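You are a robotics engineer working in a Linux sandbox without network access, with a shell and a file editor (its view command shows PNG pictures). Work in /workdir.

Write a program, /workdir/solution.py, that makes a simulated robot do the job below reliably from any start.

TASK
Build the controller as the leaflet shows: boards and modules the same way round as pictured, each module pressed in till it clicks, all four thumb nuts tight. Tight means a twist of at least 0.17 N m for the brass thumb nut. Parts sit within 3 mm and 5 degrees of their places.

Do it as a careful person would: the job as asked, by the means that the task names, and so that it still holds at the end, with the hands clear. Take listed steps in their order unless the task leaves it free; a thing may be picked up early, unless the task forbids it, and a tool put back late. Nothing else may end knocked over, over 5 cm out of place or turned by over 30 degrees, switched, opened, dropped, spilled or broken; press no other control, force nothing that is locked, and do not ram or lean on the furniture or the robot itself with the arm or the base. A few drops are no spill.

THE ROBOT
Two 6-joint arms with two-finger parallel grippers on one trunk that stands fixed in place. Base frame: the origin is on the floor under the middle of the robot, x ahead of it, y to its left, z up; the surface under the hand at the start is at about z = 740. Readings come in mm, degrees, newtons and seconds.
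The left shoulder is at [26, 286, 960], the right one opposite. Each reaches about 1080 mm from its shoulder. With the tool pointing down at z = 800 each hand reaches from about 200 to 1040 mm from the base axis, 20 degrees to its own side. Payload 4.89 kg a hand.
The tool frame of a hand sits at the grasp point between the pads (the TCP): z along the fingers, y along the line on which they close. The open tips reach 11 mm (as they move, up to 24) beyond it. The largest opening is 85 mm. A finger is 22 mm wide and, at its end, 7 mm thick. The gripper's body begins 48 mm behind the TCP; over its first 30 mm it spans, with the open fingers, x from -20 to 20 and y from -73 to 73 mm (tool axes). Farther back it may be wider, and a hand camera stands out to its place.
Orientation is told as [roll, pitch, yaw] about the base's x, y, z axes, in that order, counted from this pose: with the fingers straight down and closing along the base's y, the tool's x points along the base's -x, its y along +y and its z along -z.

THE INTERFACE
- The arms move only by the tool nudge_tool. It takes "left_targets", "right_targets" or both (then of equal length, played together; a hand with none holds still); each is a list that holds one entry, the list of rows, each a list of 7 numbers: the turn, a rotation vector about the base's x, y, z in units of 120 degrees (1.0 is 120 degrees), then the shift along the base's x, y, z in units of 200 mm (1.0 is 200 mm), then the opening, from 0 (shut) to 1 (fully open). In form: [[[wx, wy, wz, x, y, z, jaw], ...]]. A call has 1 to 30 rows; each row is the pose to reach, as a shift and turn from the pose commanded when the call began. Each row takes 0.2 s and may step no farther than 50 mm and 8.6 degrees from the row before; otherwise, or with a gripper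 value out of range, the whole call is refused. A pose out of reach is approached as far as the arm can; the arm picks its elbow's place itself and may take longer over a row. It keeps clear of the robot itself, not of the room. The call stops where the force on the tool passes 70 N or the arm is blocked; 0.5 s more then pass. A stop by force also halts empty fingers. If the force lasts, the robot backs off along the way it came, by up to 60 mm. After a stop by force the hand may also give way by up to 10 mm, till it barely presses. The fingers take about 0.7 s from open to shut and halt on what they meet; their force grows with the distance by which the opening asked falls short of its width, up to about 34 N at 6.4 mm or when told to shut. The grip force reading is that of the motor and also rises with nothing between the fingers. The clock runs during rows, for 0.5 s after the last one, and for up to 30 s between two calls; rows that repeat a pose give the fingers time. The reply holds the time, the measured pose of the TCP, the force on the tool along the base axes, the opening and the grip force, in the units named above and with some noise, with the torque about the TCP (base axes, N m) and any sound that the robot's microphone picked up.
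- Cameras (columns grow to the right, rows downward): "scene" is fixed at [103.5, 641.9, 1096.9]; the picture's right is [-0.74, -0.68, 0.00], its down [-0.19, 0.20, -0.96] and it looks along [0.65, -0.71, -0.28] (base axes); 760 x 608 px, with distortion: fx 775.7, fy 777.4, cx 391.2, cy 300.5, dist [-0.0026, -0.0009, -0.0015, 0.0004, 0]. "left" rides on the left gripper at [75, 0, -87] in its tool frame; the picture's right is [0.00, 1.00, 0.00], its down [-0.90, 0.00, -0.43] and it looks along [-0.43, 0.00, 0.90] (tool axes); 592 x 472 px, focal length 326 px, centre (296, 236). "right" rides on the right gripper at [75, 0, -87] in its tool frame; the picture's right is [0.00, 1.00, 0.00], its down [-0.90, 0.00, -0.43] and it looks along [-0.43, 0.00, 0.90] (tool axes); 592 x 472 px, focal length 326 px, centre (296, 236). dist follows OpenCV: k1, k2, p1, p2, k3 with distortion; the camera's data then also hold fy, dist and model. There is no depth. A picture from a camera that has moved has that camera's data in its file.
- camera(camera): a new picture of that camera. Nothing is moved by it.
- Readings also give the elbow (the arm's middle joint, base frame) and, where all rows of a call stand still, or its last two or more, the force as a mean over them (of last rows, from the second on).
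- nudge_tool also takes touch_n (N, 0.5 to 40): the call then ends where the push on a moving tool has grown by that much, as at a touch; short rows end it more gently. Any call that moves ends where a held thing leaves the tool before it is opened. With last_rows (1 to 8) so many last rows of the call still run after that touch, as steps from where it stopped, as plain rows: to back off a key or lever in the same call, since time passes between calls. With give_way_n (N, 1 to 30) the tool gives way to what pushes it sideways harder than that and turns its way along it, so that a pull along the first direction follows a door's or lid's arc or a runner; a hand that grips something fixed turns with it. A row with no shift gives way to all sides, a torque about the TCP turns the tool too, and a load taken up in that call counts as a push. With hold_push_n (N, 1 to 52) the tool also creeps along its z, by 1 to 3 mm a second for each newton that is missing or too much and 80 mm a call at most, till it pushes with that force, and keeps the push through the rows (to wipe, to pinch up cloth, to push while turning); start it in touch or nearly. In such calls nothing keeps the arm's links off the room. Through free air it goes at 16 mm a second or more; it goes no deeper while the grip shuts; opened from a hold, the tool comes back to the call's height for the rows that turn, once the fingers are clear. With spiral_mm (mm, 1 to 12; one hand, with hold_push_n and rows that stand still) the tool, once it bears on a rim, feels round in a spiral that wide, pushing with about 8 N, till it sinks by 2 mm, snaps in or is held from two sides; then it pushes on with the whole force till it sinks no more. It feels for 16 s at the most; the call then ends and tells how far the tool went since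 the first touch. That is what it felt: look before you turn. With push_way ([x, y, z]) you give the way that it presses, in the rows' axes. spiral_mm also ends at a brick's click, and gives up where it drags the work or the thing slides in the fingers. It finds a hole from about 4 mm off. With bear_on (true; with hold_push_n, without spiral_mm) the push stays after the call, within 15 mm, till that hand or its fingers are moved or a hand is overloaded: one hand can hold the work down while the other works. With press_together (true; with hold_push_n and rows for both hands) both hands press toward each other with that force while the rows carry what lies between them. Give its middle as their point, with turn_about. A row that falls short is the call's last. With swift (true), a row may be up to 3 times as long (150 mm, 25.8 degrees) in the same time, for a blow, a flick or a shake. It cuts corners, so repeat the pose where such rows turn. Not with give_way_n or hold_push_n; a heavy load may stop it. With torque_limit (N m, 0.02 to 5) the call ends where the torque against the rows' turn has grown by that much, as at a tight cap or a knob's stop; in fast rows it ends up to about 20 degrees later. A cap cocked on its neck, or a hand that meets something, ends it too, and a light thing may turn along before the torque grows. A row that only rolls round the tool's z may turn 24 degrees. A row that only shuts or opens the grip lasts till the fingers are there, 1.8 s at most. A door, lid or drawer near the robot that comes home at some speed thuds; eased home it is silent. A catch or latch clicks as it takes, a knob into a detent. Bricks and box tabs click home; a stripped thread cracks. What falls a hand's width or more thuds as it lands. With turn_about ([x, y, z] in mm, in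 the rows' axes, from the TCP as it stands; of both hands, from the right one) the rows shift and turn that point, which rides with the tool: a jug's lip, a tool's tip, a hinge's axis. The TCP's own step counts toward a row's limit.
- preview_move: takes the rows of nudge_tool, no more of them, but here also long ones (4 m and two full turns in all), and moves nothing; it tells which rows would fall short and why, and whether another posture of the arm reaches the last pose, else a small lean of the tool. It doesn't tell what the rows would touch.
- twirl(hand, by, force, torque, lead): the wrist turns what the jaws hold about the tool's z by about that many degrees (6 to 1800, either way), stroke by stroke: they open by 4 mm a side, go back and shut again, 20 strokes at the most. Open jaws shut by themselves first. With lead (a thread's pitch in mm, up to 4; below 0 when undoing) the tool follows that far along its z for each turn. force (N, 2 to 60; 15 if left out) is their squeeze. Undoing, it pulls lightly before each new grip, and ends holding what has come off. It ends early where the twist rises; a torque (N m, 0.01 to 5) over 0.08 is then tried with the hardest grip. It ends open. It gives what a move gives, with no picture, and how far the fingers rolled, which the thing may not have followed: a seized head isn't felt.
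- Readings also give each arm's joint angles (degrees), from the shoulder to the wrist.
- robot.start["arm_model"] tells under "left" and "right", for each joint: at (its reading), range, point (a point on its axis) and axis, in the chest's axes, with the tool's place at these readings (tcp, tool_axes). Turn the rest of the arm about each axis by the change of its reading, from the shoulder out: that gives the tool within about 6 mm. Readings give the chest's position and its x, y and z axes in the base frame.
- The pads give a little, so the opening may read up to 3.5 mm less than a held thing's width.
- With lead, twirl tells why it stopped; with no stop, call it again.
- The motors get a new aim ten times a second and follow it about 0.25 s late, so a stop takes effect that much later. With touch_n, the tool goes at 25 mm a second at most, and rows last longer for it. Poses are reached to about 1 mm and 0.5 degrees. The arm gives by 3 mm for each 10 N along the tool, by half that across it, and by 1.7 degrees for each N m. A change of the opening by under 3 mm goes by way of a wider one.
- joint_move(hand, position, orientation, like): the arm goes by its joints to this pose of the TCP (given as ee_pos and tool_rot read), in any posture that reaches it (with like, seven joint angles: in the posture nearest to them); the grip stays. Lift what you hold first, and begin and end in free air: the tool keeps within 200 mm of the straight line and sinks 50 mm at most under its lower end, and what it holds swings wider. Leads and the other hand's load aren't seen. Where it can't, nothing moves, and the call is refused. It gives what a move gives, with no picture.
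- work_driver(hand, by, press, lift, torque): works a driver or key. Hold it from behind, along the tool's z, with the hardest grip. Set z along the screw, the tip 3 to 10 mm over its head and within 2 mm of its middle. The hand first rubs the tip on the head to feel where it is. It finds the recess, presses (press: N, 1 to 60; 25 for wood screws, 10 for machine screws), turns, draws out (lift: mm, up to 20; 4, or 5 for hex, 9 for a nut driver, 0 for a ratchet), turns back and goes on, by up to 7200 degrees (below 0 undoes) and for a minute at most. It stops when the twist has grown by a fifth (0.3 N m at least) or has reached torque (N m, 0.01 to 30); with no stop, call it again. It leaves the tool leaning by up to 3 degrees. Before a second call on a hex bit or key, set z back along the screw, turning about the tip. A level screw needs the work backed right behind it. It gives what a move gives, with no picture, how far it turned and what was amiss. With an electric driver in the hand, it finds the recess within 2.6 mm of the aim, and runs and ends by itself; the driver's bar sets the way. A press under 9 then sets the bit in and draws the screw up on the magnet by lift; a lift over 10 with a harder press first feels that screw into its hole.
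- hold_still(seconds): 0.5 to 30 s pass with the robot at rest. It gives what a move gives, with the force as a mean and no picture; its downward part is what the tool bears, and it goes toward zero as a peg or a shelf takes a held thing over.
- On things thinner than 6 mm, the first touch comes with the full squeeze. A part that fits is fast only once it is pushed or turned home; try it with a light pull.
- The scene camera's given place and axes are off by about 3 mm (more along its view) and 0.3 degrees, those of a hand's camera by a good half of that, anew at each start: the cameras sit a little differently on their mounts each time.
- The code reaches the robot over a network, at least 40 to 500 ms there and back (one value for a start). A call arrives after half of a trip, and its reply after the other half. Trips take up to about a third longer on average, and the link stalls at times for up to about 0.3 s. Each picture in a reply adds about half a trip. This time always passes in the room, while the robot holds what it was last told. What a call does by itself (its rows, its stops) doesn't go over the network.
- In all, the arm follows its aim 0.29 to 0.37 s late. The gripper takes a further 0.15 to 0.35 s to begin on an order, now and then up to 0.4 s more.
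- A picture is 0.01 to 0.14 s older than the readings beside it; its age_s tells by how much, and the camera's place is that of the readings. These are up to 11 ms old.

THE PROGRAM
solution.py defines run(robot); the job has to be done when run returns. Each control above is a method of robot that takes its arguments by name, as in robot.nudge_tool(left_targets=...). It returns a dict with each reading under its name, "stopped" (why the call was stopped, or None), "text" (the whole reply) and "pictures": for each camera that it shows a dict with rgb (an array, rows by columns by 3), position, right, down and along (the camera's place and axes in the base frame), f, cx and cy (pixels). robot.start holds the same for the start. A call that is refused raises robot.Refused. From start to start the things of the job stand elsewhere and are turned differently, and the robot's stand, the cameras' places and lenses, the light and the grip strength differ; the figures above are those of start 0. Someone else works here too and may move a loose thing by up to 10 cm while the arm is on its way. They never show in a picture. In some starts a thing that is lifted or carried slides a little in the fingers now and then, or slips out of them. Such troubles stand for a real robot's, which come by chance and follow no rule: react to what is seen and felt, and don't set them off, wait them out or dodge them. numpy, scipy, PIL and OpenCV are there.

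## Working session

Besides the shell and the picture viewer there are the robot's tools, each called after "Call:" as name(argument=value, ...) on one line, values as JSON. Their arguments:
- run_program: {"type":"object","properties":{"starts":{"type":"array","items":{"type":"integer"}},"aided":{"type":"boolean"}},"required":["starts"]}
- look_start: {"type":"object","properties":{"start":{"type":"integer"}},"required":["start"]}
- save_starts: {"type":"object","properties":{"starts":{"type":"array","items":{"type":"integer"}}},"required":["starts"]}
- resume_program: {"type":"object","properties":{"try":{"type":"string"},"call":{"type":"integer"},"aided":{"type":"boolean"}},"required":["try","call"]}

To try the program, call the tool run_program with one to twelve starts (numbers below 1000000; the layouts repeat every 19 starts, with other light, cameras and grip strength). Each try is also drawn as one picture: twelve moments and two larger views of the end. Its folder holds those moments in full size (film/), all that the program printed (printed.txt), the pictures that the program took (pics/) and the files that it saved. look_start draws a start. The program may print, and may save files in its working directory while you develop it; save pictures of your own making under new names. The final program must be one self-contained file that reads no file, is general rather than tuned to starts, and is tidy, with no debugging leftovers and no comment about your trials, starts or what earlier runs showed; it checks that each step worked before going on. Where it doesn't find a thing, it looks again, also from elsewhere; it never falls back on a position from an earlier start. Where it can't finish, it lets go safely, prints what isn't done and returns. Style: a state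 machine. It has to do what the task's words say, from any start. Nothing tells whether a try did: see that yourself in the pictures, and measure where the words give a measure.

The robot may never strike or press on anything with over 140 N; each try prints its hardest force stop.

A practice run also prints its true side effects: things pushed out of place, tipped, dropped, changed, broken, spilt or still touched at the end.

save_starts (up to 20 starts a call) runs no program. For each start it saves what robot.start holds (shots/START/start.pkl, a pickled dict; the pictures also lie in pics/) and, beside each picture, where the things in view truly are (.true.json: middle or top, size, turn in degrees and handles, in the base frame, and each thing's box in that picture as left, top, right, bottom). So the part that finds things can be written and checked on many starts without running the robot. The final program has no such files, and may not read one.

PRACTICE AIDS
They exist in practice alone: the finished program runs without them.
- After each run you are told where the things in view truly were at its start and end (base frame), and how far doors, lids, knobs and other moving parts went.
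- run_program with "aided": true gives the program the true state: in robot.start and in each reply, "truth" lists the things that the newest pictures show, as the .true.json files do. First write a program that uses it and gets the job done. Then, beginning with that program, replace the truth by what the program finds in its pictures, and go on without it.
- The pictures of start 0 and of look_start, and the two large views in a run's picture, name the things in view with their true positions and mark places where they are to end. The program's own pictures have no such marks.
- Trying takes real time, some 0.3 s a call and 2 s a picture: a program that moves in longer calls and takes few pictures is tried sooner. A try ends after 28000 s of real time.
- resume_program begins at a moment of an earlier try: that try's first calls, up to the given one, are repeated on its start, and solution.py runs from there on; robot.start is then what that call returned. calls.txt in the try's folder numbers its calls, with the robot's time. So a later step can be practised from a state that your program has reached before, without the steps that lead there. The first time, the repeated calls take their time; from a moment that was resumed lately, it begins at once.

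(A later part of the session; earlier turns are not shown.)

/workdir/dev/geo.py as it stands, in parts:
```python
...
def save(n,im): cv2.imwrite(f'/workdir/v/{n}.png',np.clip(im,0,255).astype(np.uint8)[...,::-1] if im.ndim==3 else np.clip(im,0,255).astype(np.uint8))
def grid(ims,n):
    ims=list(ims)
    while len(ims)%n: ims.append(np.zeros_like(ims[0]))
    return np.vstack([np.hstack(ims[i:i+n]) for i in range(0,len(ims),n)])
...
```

```bash
cd /workdir && cat src/20_kit.py src/40_arm.py
```

```text
# ---------------------------------------------------------------------------
# The kit. Every part is drawn as it sits in the finished controller: x to the
# right, y away from the FRONT label, z up, the origin under its foot.
# ---------------------------------------------------------------------------

PAINTS = ('red', 'blue', 'green', 'purple', 'yellow', 'orange', 'black', 'metal', 'grey', 'gold', 'wood')

STUDS = ((-72, 42), (72, 42), (72, -42), (-72, -42))
STUD_TIP = 71.0
POWER_DECK = 15.0
LOGIC_DECK = 63.0
BOARD = 2.0
SOCKET_FLOOR = 3.8
SOCKET_RIM = 10.5


def circuit_board(paint, *fittings):
    rings = [rod('gold', 13.3, BOARD, BOARD + 0.1, x, y) for x, y in STUDS]
    return Shape(box(paint, 160, 100, 0, BOARD), *rings, *fittings, spacing=3)


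def socket(paint, width, depth, x, y):
    return box(paint, width, depth, BOARD, SOCKET_RIM, x, y)


SHAPES = {
    'base': Shape(
        box('grey', 183, 127, 6.6, 7), box('yellow', 100, 8, 7, 7.1, y=-59.4),
        *[rod('yellow', 9.8, 7, POWER_DECK, x, y, sides=10) for x, y in STUDS],
        *[rod('metal', 4.9, POWER_DECK, STUD_TIP, x, y, sides=8) for x, y in STUDS], spacing=3),
    'power board': circuit_board(
        'green', box('black', 21.6, 33.8, BOARD, 31.5), box('blue', 29.5, 9.6, BOARD, 14.4, y=-44),
        socket('black', 25.8, 17.8, -42, 21), socket('black', 25.8, 17.8, -42, -21),
        socket('metal', 21.9, 17.9, 43, 19), socket('black', 25.7, 7.8, 43, -23),
        *[rod(paint, 8.6, low, high, x, 40, sides=10) for x in (-8, 6)
          for paint, low, high in (('black', BOARD, 15.6), ('metal', 15.6, 15.7))]),
    'logic board': circuit_board(
        'blue', box('metal', 23.3, 21.1, BOARD, 23), box('black', 30.2, 9, BOARD, 14.5, y=-44.7),
        socket('metal', 15.9, 37.8, -39, 0), socket('black', 17.7, 25.9, 39, 0),
        socket('green', 19.7, 11.9, -19, 38), socket('green', 19.7, 11.9, 19, 38),
        box('metal', 29, 6.5, 5, 12, y=-52.5)),
    'driver': Shape(
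        box('black', 21.5, 13.5, 0, 7), box('black', 26, 18, 7, 9), box('red', 32.2, 24.1, 9, 10.6),
        box('metal', 18, 18, 10.6, 25.1, x=3.3), box('blue', 6.4, 6.5, 10.6, 16, x=-11)),
    'fuse': Shape(
        box('metal', 21.5, 3.2, 0, 7.2), box('yellow', 27.6, 8.2, 7.2, 24), box('yellow', 28.9, 8.9, 24, 27.7)),
    'relay': Shape(
        box('black', 17.5, 13.5, 0, 7), box('black', 27.8, 20.9, 7, 9.8), box('blue', 27.7, 20.7, 9.8, 33.6),
        box('orange', 5.3, 8.9, 33.6, 35.6, x=9.8)),
    'spacer': Shape(
        rod('red', 12.7, 0, 46, sides=6), rod('black', 5.9, 46, 46.1, sides=10),
        rod('black', 5.9, -0.1, 0, sides=10)),
    'nut': Shape(
        rod('yellow', 12, 0, 3, sides=8), rod('yellow', 23.5, 3, 12.7, sides=28),
        rod('black', 6.1, 12.7, 12.8, sides=10)),
    'radio': Shape(
        box('black', 13.6, 21.5, 0, 7), box('purple', 17.6, 26, 7, 15), box('purple', 22, 34, 15, 16.6, y=2),
        box('metal', 13.9, 13.9, 16.6, 19.6, y=-6)),
    'processor': Shape(
        box('black', 11.5, 33.6, 0, 7), box('black', 17.8, 42, 7, 15.2), box('black', 19, 46.1, 15.2, 16.8),
        box('metal', 8.3, 8, 16.8, 20.6, y=-20.4), box('metal', 4.1, 4.1, 16.8, 18.8, y=13)),
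    'plug': Shape(
        box('green', 15.5, 7.6, 0, 7), box('green', 20.9, 12.8, 7, 22.5),
        *[box('orange', 3, 3.8, 22.5, 24.6, x, -3.3) for x in (-7.5, -2.5, 2.5, 7.5)],
        *[rod('black', 3.5, 22.5, 22.6, x, 2.7, sides=8) for x in (-7.5, -2.5, 2.5, 7.5)]),
}


# ---------------------------------------------------------------------------
# The arms
# ---------------------------------------------------------------------------

TOOL_DOWN = np.diag([-1.0, 1.0, -1.0])
CAMERA_PLACE = np.array([75.0, 0.0, -87.0])
CAMERA_AXIS = np.array([-0.43, 0.0, 0.903])
WIDE_OPEN = 85.0
MAX_ROWS = 30
WRIST_LIMIT = 166.0


class Trouble(Exception):
    """A step did not go as planned."""


def tool_axes(yaw, pitch=0.0):
    """A pitch above 0 lifts the fingers toward the camera's side, so that the camera looks steeper."""
    return turn(Z, yaw) @ turn(Y, pitch) @ TOOL_DOWN


def tip_reach(opening):
    """How far the fingertips stand beyond the TCP; the fingers swing on links."""
    return np.sqrt(57.15 ** 2 - (opening / 2 - 5.3) ** 2) - 32.4


def hand_boxes(opening):
    """The hand as boxes (low and high corner) in the tool frame, the fingers first."""
    half, tip = opening / 2, tip_reach(opening)
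    boxes = []
    for x, inner, outer, back, front in ((11, half, half + 7, tip - 38, tip),
                                         (9, half, half + 13, tip - 38, tip - 6),
                                         (15, half - 4, half + 32, tip - 52, tip - 37),
                                         (20, min(half, 22) - 4, 74, -80, tip - 52)):
        boxes += [((-x, inner, back), (x, outer, front)), ((-x, -outer, back), (x, -inner, front))]
    boxes += [((-56, -43, -200), (39, 43, -80)), ((35, -16, -120), (99, 16, -81))]
    return np.array(boxes, float)


def hand_clearance(tool, opening, points):
    """The least distance from the hand to any of the points."""
    local = apply(inverse(tool), points)
    local = local[(np.abs(local - [20, 0, -85]) < [115, 110, 145]).all(1)]
    if not len(local):
        return 35.0
    boxes = hand_boxes(opening)
    outside = np.maximum(boxes[:, None, 0] - local, local - boxes[:, None, 1]).clip(0)
    return min(35.0, np.sqrt((outside ** 2).sum(2).min()))


class Arm:
    """One arm: its reach, its moves, its readings and its camera."""

    def __init__(self, robot, side):
        self.robot, self.side = robot, side
        self.reply = robot.start
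        self.aim = self.tool
        self.jaw = min(self.opening, WIDE_OPEN)
        self.mount_error = np.zeros(6)
        self.white_balance = np.ones(3, np.float32)
        model = robot.start['arm_model'][side]
        point, axis = np.array(model['point']), np.array(model['axis'])
        self.shoulder = point[0] + robot.start['chest position']
        self.upper_arm = np.linalg.norm(np.cross(point[3] - point[1], axis[1]))
        self.forearm = np.linalg.norm(point[4] - point[3])
        self.wrist_aside = (point[5] - point[0]) @ axis[1]
        self.wrist_ahead = abs((point[6] - point[5]) @ axis[5])
        self.hand_length = abs((model['tcp'] - point[5]) @ axis[6])

    def reading(self, name):
        return np.array(self.reply[f'{self.side}_{name}'], float)

    @property
    def tool(self):
        turned = Rotation.from_euler('xyz', self.reading('tool_rot'), degrees=True).as_matrix()
        return pose(self.reading('ee_pos'), turned @ TOOL_DOWN)

    @property
    def opening(self):
        return float(self.reading('gripper_width'))

    @property
    def force(self):
        return self.reading('mean force' if f'{self.side}_mean force' in self.reply else 'ft_force')

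    def posture(self, tool):
        """The elbow and wrist joints and the last joint's angle for a pose; None if out of reach."""
        along = tool[:3, 2]
        wrist = tool[:3, 3] - self.hand_length * along - self.shoulder
        radius = np.hypot(*wrist[:2])
        if radius < 270:
            return None
        bearing = np.arctan2(wrist[1], wrist[0]) - np.arcsin(self.wrist_aside / radius)
        lateral = np.array([-np.sin(bearing), np.cos(bearing), 0])
        outward = unit(np.cross(along, lateral))
        middle = wrist - self.wrist_ahead * outward
        inner = middle - self.wrist_aside * lateral
        span = np.linalg.norm(inner)
        if not 170 < span < self.upper_arm + self.forearm - 9 or abs(along @ lateral) > 0.9:
            return None
        forward = (span ** 2 + self.upper_arm ** 2 - self.forearm ** 2) / (2 * span)
        elbow = unit(inner) * forward + unit(np.cross(inner, lateral)) * np.sqrt(self.upper_arm ** 2 - forward ** 2)
        roll = np.degrees(np.arctan2(tool[:3, 1] @ outward, -tool[:3, 0] @ outward))
        return np.array([elbow, inner, middle, wrist]) + self.shoulder, roll

    def line(self, start, end, step=48.0):
        """Poses from one to the other, rolling the way round that the wrist allows."""
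        swing = turn_onto(start[:3, 2], end[:3, 2])
        roll = turn_vector((swing @ start[:3, :3]).T @ end[:3, :3])[2]
        postures = self.posture(start), self.posture(end)
        if None not in postures:
            roll += 360 * round((postures[1][1] - postures[0][1] - roll) / 360)
        swing, shift = turn_vector(swing), end[:3, 3] - start[:3, 3]
        count = int(max(np.linalg.norm(shift) / step, np.hypot(np.linalg.norm(swing), roll) / 8.3)) + 1
        return [pose(start[:3, 3] + shift * k, turn(swing, k) @ start[:3, :3] @ turn(Z, roll * k))
                for k in np.arange(1, count + 1) / count]

    def play(self, steps, **options):
        """Run (pose, opening) steps. Gives why they were cut short, or None."""
        self.sounds = ''
        for first in range(0, len(steps), MAX_ROWS):
            batch = steps[first:first + MAX_ROWS]
            rows = [np.r_[turn_vector(frame[:3, :3] @ self.aim[:3, :3].T) / 120,
                          (frame[:3, 3] - self.aim[:3, 3]) / 200,
                          np.clip(opening / WIDE_OPEN, 0, 1)].tolist() for frame, opening in batch]
            self.reply = self.robot.nudge_tool(**{f'{self.side}_targets': [rows]}, **options)
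            self.aim, self.jaw = batch[-1]
            self.sounds += str(self.reply.get('heard', ''))
            reason = self.reply['stopped'] or ('out of reach' if 'out of reach' in self.reply['text'] else None)
            if reason or 'hold_push_n' in options:
                self.aim = self.tool
            if reason:
                return reason
        return None

    def move(self, *targets, opening=None, step=48.0, dwell=0, **options):
        """Go through the poses in straight lines. Gives why it was cut short, or None."""
        frames = []
        for target in targets:
            frames += self.line(frames[-1] if frames else self.aim, target, step)
        frames += frames[-1:] * dwell
        return self.play([(frame, self.jaw if opening is None else opening) for frame in frames], **options)

    def set_jaws(self, opening):
        self.play([(self.aim, opening)])
```

```bash
cd /workdir && cat dev/geo.py dev/ba.py dev/shapefit.py tr.py; sed -n '/^def run/,$p' dev/collect1.py
```

```text
import numpy as np, pickle
def ray(c,u,v):
    d=np.array(c['along'])+(u-c['cx'])/c['f']*np.array(c['right'])+(v-c['cy'])/c.get('fy',c['f'])*np.array(c['down'])
    return d/np.linalg.norm(d)
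def hit(c,u,v,val,ax=2):
    d=ray(c,u,v);p=np.array(c['position']);return p+d*(val-p[ax])/d[ax]
def proj(c,P):
    q=np.asarray(P,float)-c['position'];z=q@c['along']
    return np.stack([c['cx']+c['f']*(q@c['right'])/z,c['cy']+c.get('fy',c['f'])*(q@c['down'])/z],-1)
import cv2,glob,json,os
def ld(f):
    return list(pickle.load(open(f,'rb'))['pictures'].values())[0]
def save(n,im): cv2.imwrite(f'/workdir/v/{n}.png',np.clip(im,0,255).astype(np.uint8)[...,::-1] if im.ndim==3 else np.clip(im,0,255).astype(np.uint8))
def grid(ims,n):
    ims=list(ims)
    while len(ims)%n: ims.append(np.zeros_like(ims[0]))
    return np.vstack([np.hstack(ims[i:i+n]) for i in range(0,len(ims),n)])
def up(im,k): return cv2.resize(im,None,fx=k,fy=k,interpolation=cv2.INTER_CUBIC)
def ortho(c,ctr,yaw,z,w,h,ppm):
    a=np.radians(yaw);xs=(np.arange(int(w*ppm))-w*ppm/2)/ppm;ys=-(np.arange(int(h*ppm))-h*ppm/2)/ppm
    X,Y=np.meshgrid(xs,ys)
    P=np.stack([ctr[0]+X*np.cos(a)-Y*np.sin(a),ctr[1]+X*np.sin(a)+Y*np.cos(a),z+0*X],-1)
    uv=proj(c,P).astype(np.float32)
    return cv2.remap(c['rgb'],uv[...,0]-.5,uv[...,1]-.5,cv2.INTER_CUBIC)
def crop(c,P,r,k):
    u,v=proj(c,P);return up(cv2.getRectSubPix(c['rgb'],(2*r,2*r),(float(round(u))+.5,float(round(v))+.5)),k)
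from dev.geo import *
from scipy.optimize import least_squares
from scipy.spatial.transform import Rotation as Rot
def corr(c,x):
    A=np.stack([c['right'],c['down'],c['along']],1);U,_,V=np.linalg.svd(A);A=U@V
    B=A@Rot.from_rotvec(np.radians(x[3:6])).as_matrix()
    d=dict(c);d.update(position=c['position']+A@x[:3],right=B[:,0],down=B[:,1],along=B[:,2],f=c['f']+(x[6] if len(x)>6 else 0))
    return d
def rays(c,uv,k=0):
    n=(uv+.5-[c['cx'],c['cy']])/c['f'];n=n*(1+k*(n**2).sum(1))[:,None]
    d=c['along']+n[:,:1]*c['right']+n[:,1:]*c['down'];return d/np.linalg.norm(d,axis=1)[:,None]
def calib(cs,full=False):
    sift=cv2.SIFT_create(contrastThreshold=0.02,enable_precise_upscale=True);F=[]
    m=np.zeros((472,592),np.uint8);m[:278]=1;m[:400,195:400]=1
    for c in cs:
        k,d=sift.detectAndCompute(cv2.cvtColor(c['rgb'],cv2.COLOR_RGB2GRAY),m);F.append((np.array([p.pt for p in k]),d))
    def epi(a,b,p,q,k=0):
        r,s=rays(a,p,k),rays(b,q,k);n=np.cross(r,s);n/=np.linalg.norm(n,axis=1)[:,None]
        return n@(b['position']-a['position'])
    M=[]
    for i in range(len(cs)):
        for j in range(i):
            if len(F[i][0])<5 or len(F[j][0])<5: continue
            mm=[a for a,b in cv2.BFMatcher().knnMatch(F[i][1],F[j][1],2) if a.distance<.7*b.distance]
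            if len(mm)<8: continue
            p=F[i][0][[a.queryIdx for a in mm]];q=F[j][0][[a.trainIdx for a in mm]]
            ok=abs(epi(cs[i],cs[j],p,q))<6
            if ok.sum()>6: M.append((i,j,p[ok],q[ok]))
    def res(x):
        cc=[corr(c,x) for c in cs]
        return np.concatenate([epi(cc[i],cc[j],p,q,x[7] if full else 0) for i,j,p,q in M])
    x0=np.zeros(8 if full else 6)
    r=least_squares(res,x0,loss='soft_l1',f_scale=.2);r=least_squares(res,r.x,loss='cauchy',f_scale=.2)
    print(len(r.fun),'med before',np.median(abs(res(x0))),'after',np.median(abs(r.fun)),r.x.round(3),(np.sqrt(np.diag(np.linalg.inv(r.jac.T@r.jac)))*.2).round(3))
    return r.x
PAINTS=['red','blue','green','purple','yellow','orange','black','metal','grey','gold']
exec(open('src/10_geometry.py').read())
from dev.ba import *
import dev.geo as G
H=[(x,y) for x in(-72,72) for y in (-42,42)]
def sock(p,w,d,x,y): return box(p,w+4,d+4,1.6,10,x,y)
M={
0:[box('grey',184,128,0,4),box('yellow',100,8,4,4.1,0,-59.8)]+[rod('metal',5,12,70,x,y,8) for x,y in H]+[rod('yellow',10,4,12,x,y) for x,y in H],
1:[box('green',160,100,0,1.6)]+[rod('gold',13,1.6,1.7,x,y) for x,y in H]+[rod('black',6.4,1.7,1.75,x,y) for x,y in H]+[box('black',22,33,1.6,31.6),box('blue',29,9.5,1.6,14,0,-44),sock('black',22,14,-42,21),sock('black',22,14,-42,-21),sock('metal',18,14,43,19),sock('black',22,4,43,-23),rod('black',9,1.6,14,-8,40),rod('black',9,1.6,14,6,40)],
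2:[box('blue',160,100,0,1.6)]+[rod('gold',13,1.6,1.7,x,y) for x,y in H]+[box('metal',23,21,1.6,23),box('black',30,9,1.6,14,0,-45),sock('metal',12,34,-39.5,0),sock('black',14,22,39.5,0),sock('green',16,8,-19,38),sock('green',16,8,19,38)],
3:[Prism('red',rod('red',12.7,0,46,sides=6).outline[::-1,::-1],0,46),rod('black',6,46,46.05)],
7:[box('black',22,14,0,7),box('black',26,18,7,10),box('red',32,24,10,11.6),box('metal',18,18,11.6,25,3.5),box('blue',6,6,11.6,16.5,-11)],
9:[box('black',18,14,0,7),box('black',28,21,7,10),box('blue',28,21,10,35),box('orange',5,8,35,36,10)],
10:[box('metal',22,4,0,7),box('yellow',28,8.2,7,24),box('yellow',29,9,24,28)],
11:[box('black',12,34,0,7),box('black',18,42,7,15),box('black',19,46,15,16.6),box('metal',8,8,16.6,20.6,0,-21),box('metal',4,4,16.6,18.5,0,13)],
12:[box('black',14,22,0,7),box('purple',18,26,7,15),box('purple',22,34,15,16.6,0,2),box('metal',14,14,16.6,20,0,-6)],
14:[box('green',16,8,0,7),box('green',21,13,7,23)]+[box('orange',3,4,23,25,x,-3.3) for x in (-7.6,-2.5,2.5,7.6)]+[rod('black',3.2,23,23.1,x,3,8) for x in (-7.6,-2.5,2.5,7.6)],
15:[rod('yellow',12,0,3),rod('yellow',24,3,13,sides=24),rod('black',6,13,13.05)]}
T=json.load(open('shots/0/pics/000_scene.true.json'))['things']
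def mask(uv): return (uv[:,0]>8)&(uv[:,0]<584)&(uv[:,1]>8)&((uv[:,1]<278)|((uv[:,0]>197)&(uv[:,0]<400)&(uv[:,1]<440)))
def meas(c,P,W,r):
    uv=G.proj(c,P);t=unit(G.proj(c,P+W*.1)-uv);n=np.c_[-t[:,1],t[:,0]]
    s=np.arange(-r-1,r+1.01,.25)
    q=(uv[:,None]+s[None,:,None]*n[:,None]-.5).astype(np.float32)
    pr=cv2.remap(c['sm'],q[...,0],q[...,1],cv2.INTER_CUBIC)
    g=np.linalg.norm(pr[:,4:]-pr[:,:-4],axis=2);s=s[2:-2]
    pk=(g[:,1:-1]>=g[:,:-2])&(g[:,1:-1]>g[:,2:])
    sc=pk*g[:,1:-1]*np.exp(-.5*(s[1:-1]/(.6*r))**2);k=sc.argmax(1)+1;i=np.arange(len(k))
    a,b,d=g[i,k-1],g[i,k],g[i,k+1]
    off=s[k]+.25*np.clip(.5*(a-d)/(a-2*b+d-1e-6),-.5,.5)
    w=np.clip((sc.max(1)-3)/12,0,1)*mask(uv)
    return uv+n*off[:,None],n,w
def run(keys,x):
    C={k:[ld(f) for f in sorted(glob.glob(f'runs/00[34]_start0/p{k}_*.pkl'))] for k in keys}
    for k in keys:
        for c in C[k]: c['sm']=cv2.GaussianBlur(c['rgb'].astype(np.float32),(0,0),.6)
    P={};S={k:Shape(*M[k]) for k in keys};D={k:np.zeros((len(M[k]),6)) for k in keys}
    for k in keys:
        R=turn(Z,T[k]['yaw']);p=np.array(T[k]['centre'])-R@S[k].middle;p[2]=T[k]['foot_top_z'][0]
        if k==2:p[0]+=3
        P[k]=pose(p,R)
    for it,r in enumerate((5,4,3,3,3,2.5,2,2,1.5,1.5)):
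        N=6+sum(6+6*len(M[k]) for k in keys);A=np.zeros((N,N));b=np.zeros(N);o=6;tot=[]
        for k in keys:
            s=S[k];n_=6+6*len(M[k]);sol=np.searchsorted(s.first,s.faces[:,0],'right')-1
            lo=np.array([p.corners.min(0) for p in M[k]]);hi=np.array([p.corners.max(0) for p in M[k]])
            for c0 in C[k]:
                c=corr(c0,x);idx,_=s.edges(apply(inverse(P[k]),c['position']))
                Pw=apply(P[k],s.points[idx]);tg,n,w=meas(c,Pw,s.ways[idx]@P[k][:3,:3].T,r)
                f=lambda c,Q:((G.proj(c,Q)-tg)*n).sum(1)
                e=f(c,Pw);w=w/(1+(e/(.3*r))**2);tot+=list(e[w>.2])
                gw=np.stack([(f(c,Pw+a*.01)-e)/.01 for a in np.eye(3)],1);gl=gw@P[k][:3,:3]
                J=np.zeros((len(e),6+n_))
                for j in range(6): J[:,j]=(f(corr(c0,x+np.eye(6)[j]*.01),Pw)-e)/.01
                J[:,6:9]=gw;J[:,11]=np.cross(Pw-P[k][:3,3],gw)[:,2]*np.pi/180
                so=sol[idx];u=(s.points[idx]-lo[so])/(hi-lo)[so]
                for a in range(3):
                    J[np.arange(len(e)),12+6*so+a]=gl[:,a]*(1-u[:,a]);J[np.arange(len(e)),15+6*so+a]=gl[:,a]*u[:,a]
                ii=np.r_[0:6,o:o+n_];A[np.ix_(ii,ii)]+=J.T@(J*w[:,None]);b[ii]-=J.T@(w*e)
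            pr=np.r_[1e-3,1e-3,1e6,1,1,1e-3,np.full(n_-6,1e6 if it<2 else 3.)];pr[8]=1e6
            A[range(o,o+n_),range(o,o+n_)]+=pr;b[o+6:o+n_]-=D[k].ravel()*1.;o+=n_
        d=np.linalg.solve(A,b);x=x+d[:6];o=6
        for k in keys:
            P[k]=pose(P[k][:3,3]+d[o:o+3],turn(Z,d[o+5])@P[k][:3,:3]);o+=6
            for i,p in enumerate(M[k]):
                lo,hi=p.corners.min(0),p.corners.max(0);l2,h2=lo+d[o:o+3],hi+d[o+3:o+6];D[k][i]+=d[o:o+6];o+=6
                if hi[2]-lo[2]<.5:l2[2]=h2[2]-.1
                if hi[2]-lo[2]<.5:
                    under=max([0]+[q.high for q in M[k][:i] if cv2.pointPolygonTest(q.outline.astype(np.float32),tuple(p.outline.mean(0)),False)>0]);h2[2]=max(h2[2],under+.03);l2[2]=h2[2]-.1
                M[k][i]=Prism(p.paint,(p.outline-lo[:2])/(hi-lo)[:2]*(h2-l2)[:2]+l2[:2],l2[2],h2[2])
            S[k]=Shape(*M[k])
    print(x.round(3),np.median(np.abs(tot)))
    for k in keys:
        print(T[k]['name'],P[k][:3,3].round(2),round(heading(P[k]),2))
        for p in M[k]:
            lo,hi=p.corners.min(0),p.corners.max(0);print('   %-7s %.2f x %.2f  z %.2f %.2f at %.2f %.2f'%(p.paint,*(hi-lo)[:2],lo[2],hi[2],*(hi+lo)[:2]/2))
run([0,1,2],np.array([-0.289,-0.531,-0.853,0.083,-0.018,0.113]))
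run([3,7,9,10,11,12,14,15],np.array([-1.3,.7,-3.6,.15,-.1,-.13]))
import json,glob,pickle
def truth(s):
    out={}
    for c in ('scene','left','right'):
        for t in json.load(open(f'shots/{s}/pics/000_{c}.true.json'))['things']:
            out[(t['name'],tuple(t['centre']))]=t
    return sorted(out.values(),key=lambda t:t['name'])
if __name__=='__main__':
    for s in range(19):
        T=truth(s)
        d=pickle.load(open(f'shots/{s}/start.pkl','rb'))
        print(s,len(T),'L',d['left_ee_pos'],d['left_tool_rot'],'R',d['right_ee_pos'],d['chest position'],'f',d['pictures']['left']['f'],d['pictures']['right']['f'],d['pictures']['scene']['position'])
        print('   ',' | '.join(f"{''.join(w[:3] for w in t['name'].split()[-2:])} {int(t['centre'][0])},{int(t['centre'][1])},{int(t['foot_top_z'][0])} y{int(t['yaw']) if 'yaw' in t else ''}"+(f" T{t['tilt']}" if t.get('tilt') else '') for t in T))
def run(robot):
    t0=time.time()
    T=robot.start['truth'];A={s:Arm(robot,s) for s in('left','right')};L,R=A['left'],A['right'];log=[]
    key=tuple(T[0]['centre'][:2])+(T[1]['centre'][0],)
    dx={(768,40,653):100,(768,40,649):100,(771,30,598):100,(618,-10,517):-50,(607,-17,554):-50}.get(key,0)
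    dy=-50 if key[:2] in((618,-10),(618,1),(607,-17),(688,-43),(706,-3)) else 0
    leaf=np.array([[855+dx+.5*s,y+dy,740+.866*s] for s in range(0,310,10) for y in range(-185,245,10)],float)
    def ok(a,f):
        p=a.posture(f)
        if p is None or abs(p[1])>160: return False
        if p[0][:,1].min()<-598+dy+70 or p[0][:,0].max()>1045+dx-70: return False
        if np.linalg.norm(leaf[:,None]-p[0],axis=2).min()<75: return False
        b=hand_boxes(85);c=apply(f,[[x,y,z] for q in b for x in q[:,0] for y in q[:,1] for z in q[:,2]])
        return hand_clearance(f,85,leaf)>20 and c[:,0].max()<1030+dx and c[:,2].min()>820
    def shot(a,f,tag,via=False):
        if not ok(a,f): return False
        w=[pose([min(g[0,3],700+dx),g[1,3],g[2,3]],g[:3,:3]) for g in (a.aim,f) if g[0,3]>780+dx] if via else []
        r=a.move(*w,f,dwell=1)
        if r: print(tag,r,a.reply['text'])
        c=robot.camera(camera=a.side);p=c['pictures'][a.side]
        log.append(dict(tag=tag,side=a.side,pic=p,truth=c['truth'],tool=a.tool,opening=a.opening,j=a.reading('joint angles'),roll=a.posture(f)[1],el=(a.reading('elbow'),a.posture(f)[0][0])));return True
    def vp(t,d,yaw,pitch):
        ax=tool_axes(yaw,pitch);return pose(np.array(t,float)-ax@(CAMERA_PLACE+CAMERA_AXIS*d),ax)
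    shot(R,pose([520,-330,1080],tool_axes(0)),'over');shot(L,pose([520,120,1080],tool_axes(0)),'over')
    for x in (520,740): shot(L,vp([x+dx,250+dy,740],360,0,12),'survey')
    for a in (L,R):
        if a is R:
            for x,y in ((480,-330),(700,-330),(890,-330),(800,-50),(640,-50),(480,-50)): shot(R,vp([x+dx,y+dy,740],330,0,12 if x<790 else 0),'survey')
        b=T[0]['centre'][:2]+[755];s=-1 if a is L else 1
        for yaw,pitch in ((-30,0),(30,-15),(30,20),(100,0),(130,10)): shot(a,vp(b,245,s*yaw,pitch),'c0')
        for k in ((1,2) if a is L else sorted(range(3,16),key=lambda k:np.arctan2(T[k]['centre'][1]+150,T[k]['centre'][0]-650-dx))):
            t=np.array(T[k]['centre']);n=0
            for yaw,pitch,d in ((s*20,12,200),(s*55,0,190),(s*10,-10,205),(s*40,-15,225),(0,-20,235),(s*70,-20,235)):
                n+=shot(a,vp(t,d+(25 if k<3 else 0),yaw,pitch),f'c{k}',n==0)
                if n==2: break
            if n<2: print('few views',k,n)
        if a is L: L.move(pose([450,450,1000],tool_axes(0)))
    pickle.dump(log,open('log.pkl','wb'));print('real',t0,time.time()-t0,len(log))
```

View /workdir/start0/pics/000_scene.png

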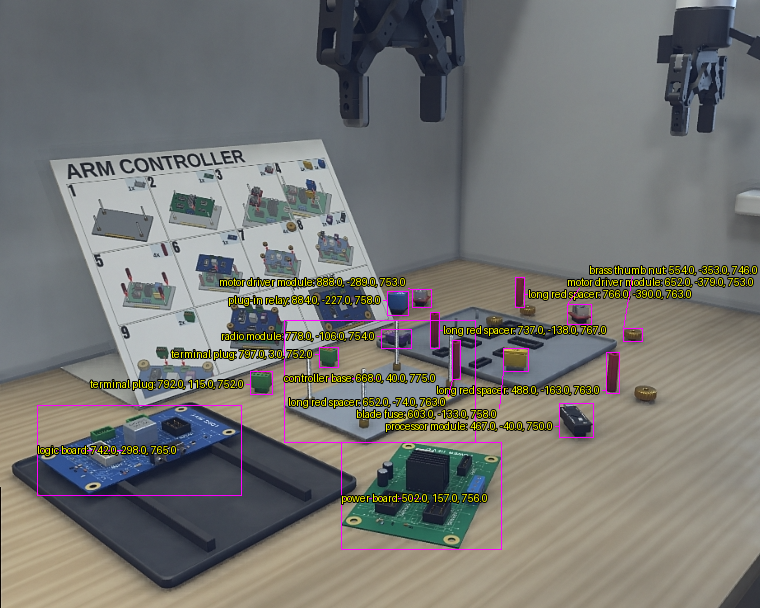

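```bash
cd /workdir && cat > /tmp/a.py <<'E'
from dev.geo import *
for s,d in ((4,'007'),(3,'008')):
    L=pickle.load(open(f'runs/{d}_start{s}/log.pkl','rb'))
    ims=[l['pic']['rgb'] for l in L if l['tag'] in('over','survey')]
    print(len(ims),[l['tag'] for l in L]);print(L[0]['truth'][:4]); print({k:v for k,v in L[0]['pic'].items() if k!='rgb'})
    save(f'ov{s}',grid(ims[:9],3))
E
python -c "exec(open('/tmp/a.py').read())"; python tr.py | cut -c1-700 | head -40
```

```text
10 ['over', 'over', 'survey', 'survey', 'c0', 'c0', 'c0', 'c0', 'c1', 'c1', 'c2', 'c2', 'survey', 'survey', 'survey', 'survey', 'survey', 'survey', 'c0', 'c0', 'c0', 'c0', 'c9', 'c9', 'c15', 'c15', 'c7', 'c7', 'c14', 'c14', 'c5', 'c5', 'c8', 'c8', 'c11', 'c11', 'c3', 'c3', 'c10', 'c10', 'c6', 'c6', 'c12', 'c12', 'c4', 'c4', 'c13', 'c13']
[{'name': 'controller base', 'centre': [768.0, 40.0, 775.0], 'size': [184.0, 128.0, 71.0], 'yaw': -90.0, 'tilt': 0, 'foot_top_z': [740.0, 811.0]}, {'name': 'power board', 'centre': [653.0, 286.0, 769.0], 'size': [160.0, 100.0, 32.0], 'yaw': -155.0, 'tilt': 4, 'foot_top_z': [746.0, 792.0]}, {'name': 'logic board', 'centre': [823.0, 346.0, 765.0], 'size': [160.0, 106.0, 23.0], 'yaw': -75.0, 'tilt': 0, 'foot_top_z': [754.0, 777.0]}, {'name': 'long red spacer', 'centre': [934.0, -203.0, 746.0], 'size': [13.0, 13.0, 46.0], 'yaw': -94.0, 'tilt': 90, 'foot_top_z': [738.0, 754.0]}]
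{'position': array([ 447. , -330.7, 1166.9]), 'right': array([-0.0024,  1.    , -0.003 ]), 'down': array([0.9024, 0.0033, 0.431 ]), 'along': array([ 0.431 , -0.0017, -0.9024]), 'f': 326.4, 'cx': 296.0, 'cy': 236.0, 'age_s': 0.114}
10 ['over', 'over', 'survey', 'survey', 'c0', 'c0', 'c0', 'c0', 'c0', 'c1', 'c1', 'c2', 'c2', 'survey', 'survey', 'survey', 'survey', 'survey', 'survey', 'c0', 'c0', 'c0', 'c0', 'c0', 'c9', 'c9', 'c14', 'c14', 'c6', 'c6', 'c4', 'c4', 'c11', 'c11', 'c12', 'c12', 'c8', 'c8', 'c13', 'c13', 'c7', 'c7', 'c5', 'c5', 'c10', 'c10', 'c3', 'c3', 'c15', 'c15']
[{'name': 'controller base', 'centre': [618.0, -10.0, 775.0], 'size': [184.0, 128.0, 71.0], 'yaw': -90.0, 'tilt': 0, 'foot_top_z': [740.0, 811.0]}, {'name': 'power board', 'centre': [517.0, 305.0, 770.0], 'size': [160.0, 100.0, 32.0], 'yaw': -106.0, 'tilt': 0, 'foot_top_z': [754.0, 786.0]}, {'name': 'logic board', 'centre': [682.0, 236.0, 765.0], 'size': [160.0, 106.0, 23.0], 'yaw': -98.0, 'tilt': 0, 'foot_top_z': [754.0, 777.0]}, {'name': 'long red spacer', 'centre': [515.0, 57.0, 763.0], 'size': [13.0, 13.0, 46.0], 'yaw': -38.0, 'tilt': 0, 'foot_top_z': [740.0, 786.0]}]
{'position': array([ 443.7, -329.8, 1167.5]), 'right': array([-1.e-04,  1.e+00,  8.e-04]), 'down': array([ 9.025e-01, -3.000e-04,  4.307e-01]), 'along': array([ 4.307e-01,  8.000e-04, -9.025e-01]), 'f': 326.4, 'cx': 296.0, 'cy': 236.0, 'age_s': 0.035}
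0 16 L [537.1, 160.0, 1069.3] [0.0, 0.0, 0.0] R [538.3, -454.0, 1029.2] [-0.0, -0.1, 960.1] f 326.4 326.4 [ 103.5  641.9 1096.9]
    blafus 603,-133,744 y29 | thunut 554,-353,740 y-163 | conbas 668,40,740 y-90 | logboa 742,298,754 y-90 | redspa 488,-163,740 y134 | redspa 766,-390,740 y168 | redspa 737,-138,744 y-17 | redspa 652,-74,740 y26 | drimod 652,-379,740 y146 | drimod 888,-289,740 y116 | plurel 884,-227,740 y25 | powboa 502,157,740 y-67 | promod 467,-40,740 y51 | radmod 778,-106,744 y-80 | terplu 792,115,740 y30 | terplu 797,3,740 y-171
1 16 L [545.0, 130.5, 1062.2] [0.0, 0.0, 0.1] R [450.9, -333.0, 1076.2] [-0.0, 0.0, 960.2] f 326.4 326.4 [ 365.1  -51.4 1820. ]
    blafus 669,-103,744 y-143 | thunut 568,-355,740 y155 | conbas 600,37,740 y-19 | logboa 714,277,754 y-93 | redspa 632,-132,744 y-6 | redspa 525,-347,740 y-156 | redspa 847,-196,740 y-163 | redspa 686,-272,744 y63 | drimod 526,-151,740 y160 | drimod 862,-242,740 y-38 | plurel 843,-345,740 y-16 | powboa 489,283,740 y-45 T6 | promod 741,92,740 y167 | radmod 507,-88,740 y-60 | terplu 624,-349,740 y160 | terplu 770,-188,744 y144
2 16 L [556.0, 70.0, 1041.0] [0.0, 0.0, 0.0] R [433.9, -354.8, 1090.8] [-0.0, 0.1, 960.0] f 326.4 326.4 [ 181.3 -100.8 2149.8]
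    blafus 658,-94,744 y-179 | thunut 493,-7,740 y82 | conbas 698,39,740 y-132 | logboa 750,273,754 y-88 | redspa 546,-130,740 y-130 | redspa 863,-282,740 y176 | redspa 610,-414,740 y146 | redspa 737,-171,744 y-168 | drimod 737,-224,744 y61 | drimod 474,-194,740 y-88 | plurel 546,-31,740 y-88 | powboa 553,312,740 y-58 T9 | promod 577,-284,744 y-57 | radmod 504,-83,740 y109 | terplu 679,-131,744 y94 | terplu 594,-231,744 y-135
3 16 L [612.0, -34.8, 990.6] [0.0, 0.0, 0.0] R [421.3, -433.4, 1093.8] [0.0, 0.0, 959.9] f 326.4 326.4 [  37.   657.7 1196.8]
    blafus 735,50,740 y81 | thunut 518,-84,740 y54 | conbas 618,-10,740 y-90 | logboa 682,236,754 y-98 | redspa 515,57,740 y-38 | redspa 580,-370,740 y-121 | redspa 757,-74,740 y43 | redspa 398,-365,740 y-173 | drimod 827,-341,740 y96 | drimod 681,-273,744 y-120 | plurel 345,-216,740 y-49 | powboa 517,305,754 y-106 | promod 628,-424,740 y40 | radmod 715,-356,744 y-44 | terplu 797,-394,740 y-176 | terplu 428,-308,740 y-136
4 16 L [562.9, 242.3, 1094.7] [0.0, 0.0, 0.1] R [709.7, -374.5, 1021.0] [0.0, 0.0, 960.0] f 326.4 326.4 [ 358.3  -87.3 1813.2]
    blafus 1031,-181,740 y45 | thunut 515,-160,740 y-24 | conbas 768,40,740 y-90 | logboa 823,346,754 y-75 | redspa 934,-203,738 y-94 T90 | redspa 654,37,740 y-62 | redspa 645,-316,740 y-110 | redspa 879,36,740 y95 | drimod 616,-225,740 y158 | drimod 656,-375,740 y-61 | plurel 561,-152,740 y-70 | powboa 653,286,746 y-155 T4 | promod 1027,-255,740 y112 | radmod 894,85,740 y130 | terplu 637,-16,740 y-71 | terplu 724,-189,744 y107
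5 16 L [649.2, 201.0, 1049.7] [0.0, 0.0, 0.0] R [639.5, -401.0, 1092.4] [0.1, 0.2, 960.1] f 326.4 326.4 [ 345.2  -80.5 2114.2]
    blafus 611,85,740 y4 | thunut 564,-26,740 y150 | conbas 768,40,740 y-90 | logboa 817,330,744 y-83 T6 | redspa 625,-197,738 y-95 T90 | redspa 735,-332,740 y-70 | redspa 920,-27,740 y-10 | redspa 758,-270,744 y69 | drimod 652,-26,740 y-165 | drimod 888,65,740 y-67 | plurel 857,-222,744 y41 | powboa 649,274,740 y-127 T8 | promod 527,-120,740 y93 | radmod 889,-121,744 y177 | terplu 781,-183,744 y180 | terplu 901,10,740 y-131
6 16 L [543.5, 137.6, 1073.2] [0.0, 0.0, 0.1] R [528.6, -346.9, 999.7] [0.1, 0.1, 960.1] f 326.4 326.4 [ 305.7 -151.1 2136.4]
    blafus 509,-259,740 y34 | thunut 806,-45,740 y34 | conbas 543,84,740 y-178 | logboa 778,138,740 y-115 T5 | redspa 907,-239,740 y-117 | redspa 857,-319,740 y-163 | redspa 943,-288,740 y152 | redspa 673,58,740 y-53 | drimod 626,-119,744 y-127 | drimod 657,-228,744 y-122 | plurel 939,-196,740 y116 | powboa 575,292,740 y-156 T7 | promod 533,-302,740 y-84 | radmod 699,-64,740 y-88 | terplu 603,-22,740 y178 | terplu 726,-195,744 y-54
7 16 L [543.7, 135.5, 1042.1] [0.0, 0.0, 0.0] R [517.0, -329.7, 1028.9] [-0.0, 0.1, 959.9] f 326.4 326.4 [ 382.8 -448.3 1703.4]
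    blafus 610,138,740 y-104 | thunut 668,8,740 y156 | conbas 771,30,740 y-94 | logboa 810,381,744 y83 T5 | redspa 644,-221,740 y136 | redspa 877,-52,740 y-60 | redspa 943,-197,740 y86 | redspa 731,-407,740 y159 | drimod 788,-105,744 y-158 | drimod 709,-115,744 y142 | plurel 1010,-257,740 y161 | powboa 598,361,740 y38 T7 | promod 960,-341,740 y130 | radmod 616,23,740 y-84 | terplu 810,-408,740 y-94 | terplu 880,113,740 y-3
8 16 L [522.8, 202.3, 1086.0] [0.0, 0.0, 0.0] R [589.8, -262.0, 1083.7] [-0.1, -0.0, 960.0] f 326.4 326.4 [ 271.2  -37.1 1807.2]
    blafus 469,-226,740 y-6 | thunut 811,-159,735 y153 T30 | conbas 604,58,740 y175 | logboa 691,296,747 y-177 T5 | redspa 600,-155,744 y-151 | redspa 795,106,740 y-166 | redspa 510,-168,740 y-39 | redspa 874,-356,740 y-140 | drimod 611,-388,740 y179 | drimod 538,-47,740 y121 | plurel 548,-370,740 y-149 | powboa 498,288,740 y-115 T9 | promod 757,-262,744 y119 | radmod 772,-59,740 y-98 | terplu 666,-129,744 y-75 | terplu 599,-114,744 y-34
9 16 L [696.7, 328.8, 1019.4] [0.0, 0.0, 0.0] R [634.3, -261.5, 1008.1] [0.3, 0.0, 960.1] f 326.4 326.4 [ 132.3  716.4 1240.6]
    blafus 766,-63,740 y-120 | thunut 935,-266,740 y147 | conbas 566,18,740 y-1 | logboa 785,305,754 y-88 | redspa 505,-179,740 y-166 | redspa 722,43,740 y-35 | redspa 823,-29,740 y131 | redspa 481,-307,740 y169 | drimod 732,-361,740 y122 | drimod 804,93,740 y-65 | plurel 640,-365,740 y152 | powboa 632,355,749 y-2 T5 | promod 671,-265,744 y-33 | radmod 847,22,740 y71 | terplu 803,-147,744 y-105 | terplu 550,-216,740 y59
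10 16 L [536.0, 163.5, 999.9] [0.0, 0.0, 0.0] R [631.9, -302.3, 1075.9] [0.1, 0.0, 960.0] f 326.4 326.4 [ 151.7   60.8 2135.2]
    blafus 692,-111,744 y-91 | thunut 545,-1,740 y47 | conbas 668,40,740 y-90 | logboa 720,289,754 y-100 | redspa 803,33,740 y128 | redspa 504,-1,740 y-77 | redspa 871,-252,740 y-3 | redspa 493,-287,740 y124 | drimod 450,-224,740 y107 | drimod 602,-348,740 y1 | plurel 598,-207,744 y52 | powboa 546,338,749 y25 T2 | promod 613,-90,744 y74 | radmod 533,-362,740 y172 | terplu 470,-149,740 y61 | terplu 667,-340,740 y-101
11 16 L [645.9, 30.8, 1001.4] [0.0, 0.0, 0.0] R [498.1, -428.3, 999.6] [-0.0, 0.1, 959.9] f 326.4 326.4 [   4.8 -187.4 2173.9]
    blafus 780,-103,740 y92 | thunut 627,-186,744 y-159 | conbas 618,1,740 y90 | logboa 757,316,743 y77 T5 | redspa 814,-15,740 y77 | redspa 903,-314,740 y-155 | redspa 582,-295,744 y178 | redspa 862,-268,740 y117 | drimod 508,-258,740 y-149 | drimod 892,-379,740 y-67 | plurel 737,-213,744 y14 | powboa 562,194,754 y-89 | promod 656,-424,740 y32 | radmod 386,-217,740 y-75 | terplu 756,-452,740 y-91 | terplu 729,-40,740 y1
12 16 L [558.3, 48.1, 1062.7] [0.0, 0.0, 0.0] R [629.3, -426.9, 1031.0] [-0.1, 0.2, 960.2] f 326.4 326.4 [ 216.1 -210.1 1815.3]
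    blafus 495,-397,740 y-14 | thunut 495,65,740 y61 | conbas 607,-17,740 y-100 | logboa 700,294,754 y-94 | redspa 719,22,740 y98 | redspa 499,-118,740 y1 | redspa 576,-350,744 y116 | redspa 832,-238,740 y118 | drimod 860,-393,740 y-159 | drimod 515,-202,744 y87 | plurel 496,-72,740 y169 | powboa 554,287,754 y-95 | promod 408,-199,740 y112 | radmod 737,-114,740 y48 | terplu 569,-421,740 y-93 | terplu 747,-46,740 y-8
13 16 L [551.2, 102.4, 1097.5] [0.0, 0.0, 0.0] R [410.9, -381.2, 1002.6] [0.0, 0.1, 959.9] f 326.4 326.4 [ 358.5    2.  1816. ]
    blafus 510,100,740 y58 | thunut 728,-329,740 y7 | conbas 711,58,740 y-11 | logboa 748,289,754 y-86 | redspa 906,-257,740 y159 | redspa 791,-377,740 y-63 | redspa 865,-212,740 y-61 | redspa 742,-373,740 y-38 | drimod 608,-172,744 y-33 | drimod 675,-273,744 y-25 | plurel 615,-330,740 y-65 | powboa 546,305,740 y146 T7 | promod 758,-190,744 y93 | radmod 503,-159,740 y-137 | terplu 441,-14,740 y107 | terplu 756,-231,744 y-114
14 16 L [555.2, 77.8, 1011.7] [0.0, 0.0, 0.0] R [468.3, -379.1, 1017.9] [-0.2, 0.0, 960.0] f 326.4 326.4 [ 397.5 -200.7 1808.2]
    blafus 452,-79,740 y-20 | thunut 688,-198,744 y39 | conbas 688,-43,740 y-171 | logboa 671,297,754 y-89 | redspa 662,-392,740 y10 | redspa 659,-444,740 y-88 | redspa 661,-258,744 y-75 | redspa 825,-462,740 y18 | drimod 611,-422,740 y71 | drimod 942,-351,740 y-12 | plurel 867,-330,740 y178 | powboa 519,168,740 y-73 T10 | promod 513,-275,740 y161 | radmod 648,84,740 y174 | terplu 777,-244,744 y-111 | terplu 721,82,740 y-12
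15 16 L [680.0, 232.3, 1026.2] [0.0, 0.0, 0.0] R [578.3, -372.8, 1026.2] [-0.0, -0.0, 960.2] f 326.4 326.4 [ 361.9   93.5 1868. ]
    blafus 460,-309,740 y141 | thunut 495,134,740 y22 | conbas 719,62,740 y22 | logboa 778,295,754 y-104 | redspa 924,-257,740 y-130 | redspa 552,-283,740 y77 | redspa 563,63,740 y165 | redspa 741,-118,744 y-2 | drimod 886,-351,740 y110 | drimod 815,-103,744 y174 | plurel 600,-378,740 y-84 | powboa 602,324,754 y73 | promod 698,-69,740 y-70 | radmod 492,-202,740 y-174 | terplu 776,-153,744 y124 | terplu 532,-363,740 y-38
16 16 L [553.8, 84.1, 1046.5] [0.0, 0.0, 0.0] R [473.3, -412.2, 1067.9] [-0.0, 0.0, 960.0] f 326.4 326.4 [ 266.6  -54.4 2155.4]
    blafus 528,2,740 y-97 | thunut 436,-291,740 y-176 | conbas 708,62,740 y6 | logboa 684,365,746 y95 T5 | redspa 444,-194,740 y-134 | redspa 960,-207,740 y-12 | redspa 862,-183,740 y61 | redspa 543,-312,740 y73 | drimod 438,-34,740 y109 | drimod 621,-363,740 y121 | plurel 613,-261,744 y165 | powboa 542,362,745 y79 T5 | promod 595,-66,739 y-169 T5 | radmod 828,-367,740 y20 | terplu 750,-252,744 y-84 | terplu 551,107,740 y51
17 16 L [546.8, 122.8, 1079.3] [0.0, 0.0, 0.1] R [444.5, -341.3, 1087.6] [0.2, -0.0, 960.0] f 326.4 326.4 [ 154.3 1117.7 1389. ]
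    blafus 818,-343,740 y29 | thunut 785,125,740 y-170 | conbas 668,33,740 y-89 | logboa 722,372,754 y-78 | redspa 503,-209,740 y-115 | redspa 599,-204,744 y-138 | redspa 481,-14,740 y-110 | redspa 671,-422,740 y-79 | drimod 785,-15,740 y-67 | drimod 709,-372,740 y42 | plurel 459,-167,740 y-102 | powboa 553,260,754 y61 | promod 829,-192,739 y-10 T87 | radmod 600,-136,744 y83 | terplu 569,20,740 y-24 | terplu 556,80,740 y-98
18 16 L [595.5, 46.5, 1014.3] [0.0, 0.0, 0.0] R [485.3, -394.1, 997.6] [-0.2, -0.1, 960.0] f 326.4 326.4 [ 319.1  -25.4 1839. ]
    blafus 598,-23,740 y164 | thunut 758,-424,740 y171 | conbas 706,-3,740 y-95 | logboa 778,259,754 y-92 | redspa 817,-352,744 y139 | redspa 534,-63,740 y-166 | redspa 514,1,740 y148 | redspa 847,-2,740 y-73 | drimod 922,-309,740 y-65 | drimod 900,-383,740 y84 | plurel 655,-437,740 y178 | powboa 617,308,754 y138 | promod 637,-315,744 y-156 | radmod 785,-314,744 y75 | terplu 684,-179,744 y83 | terplu 596,51,740 y31
```

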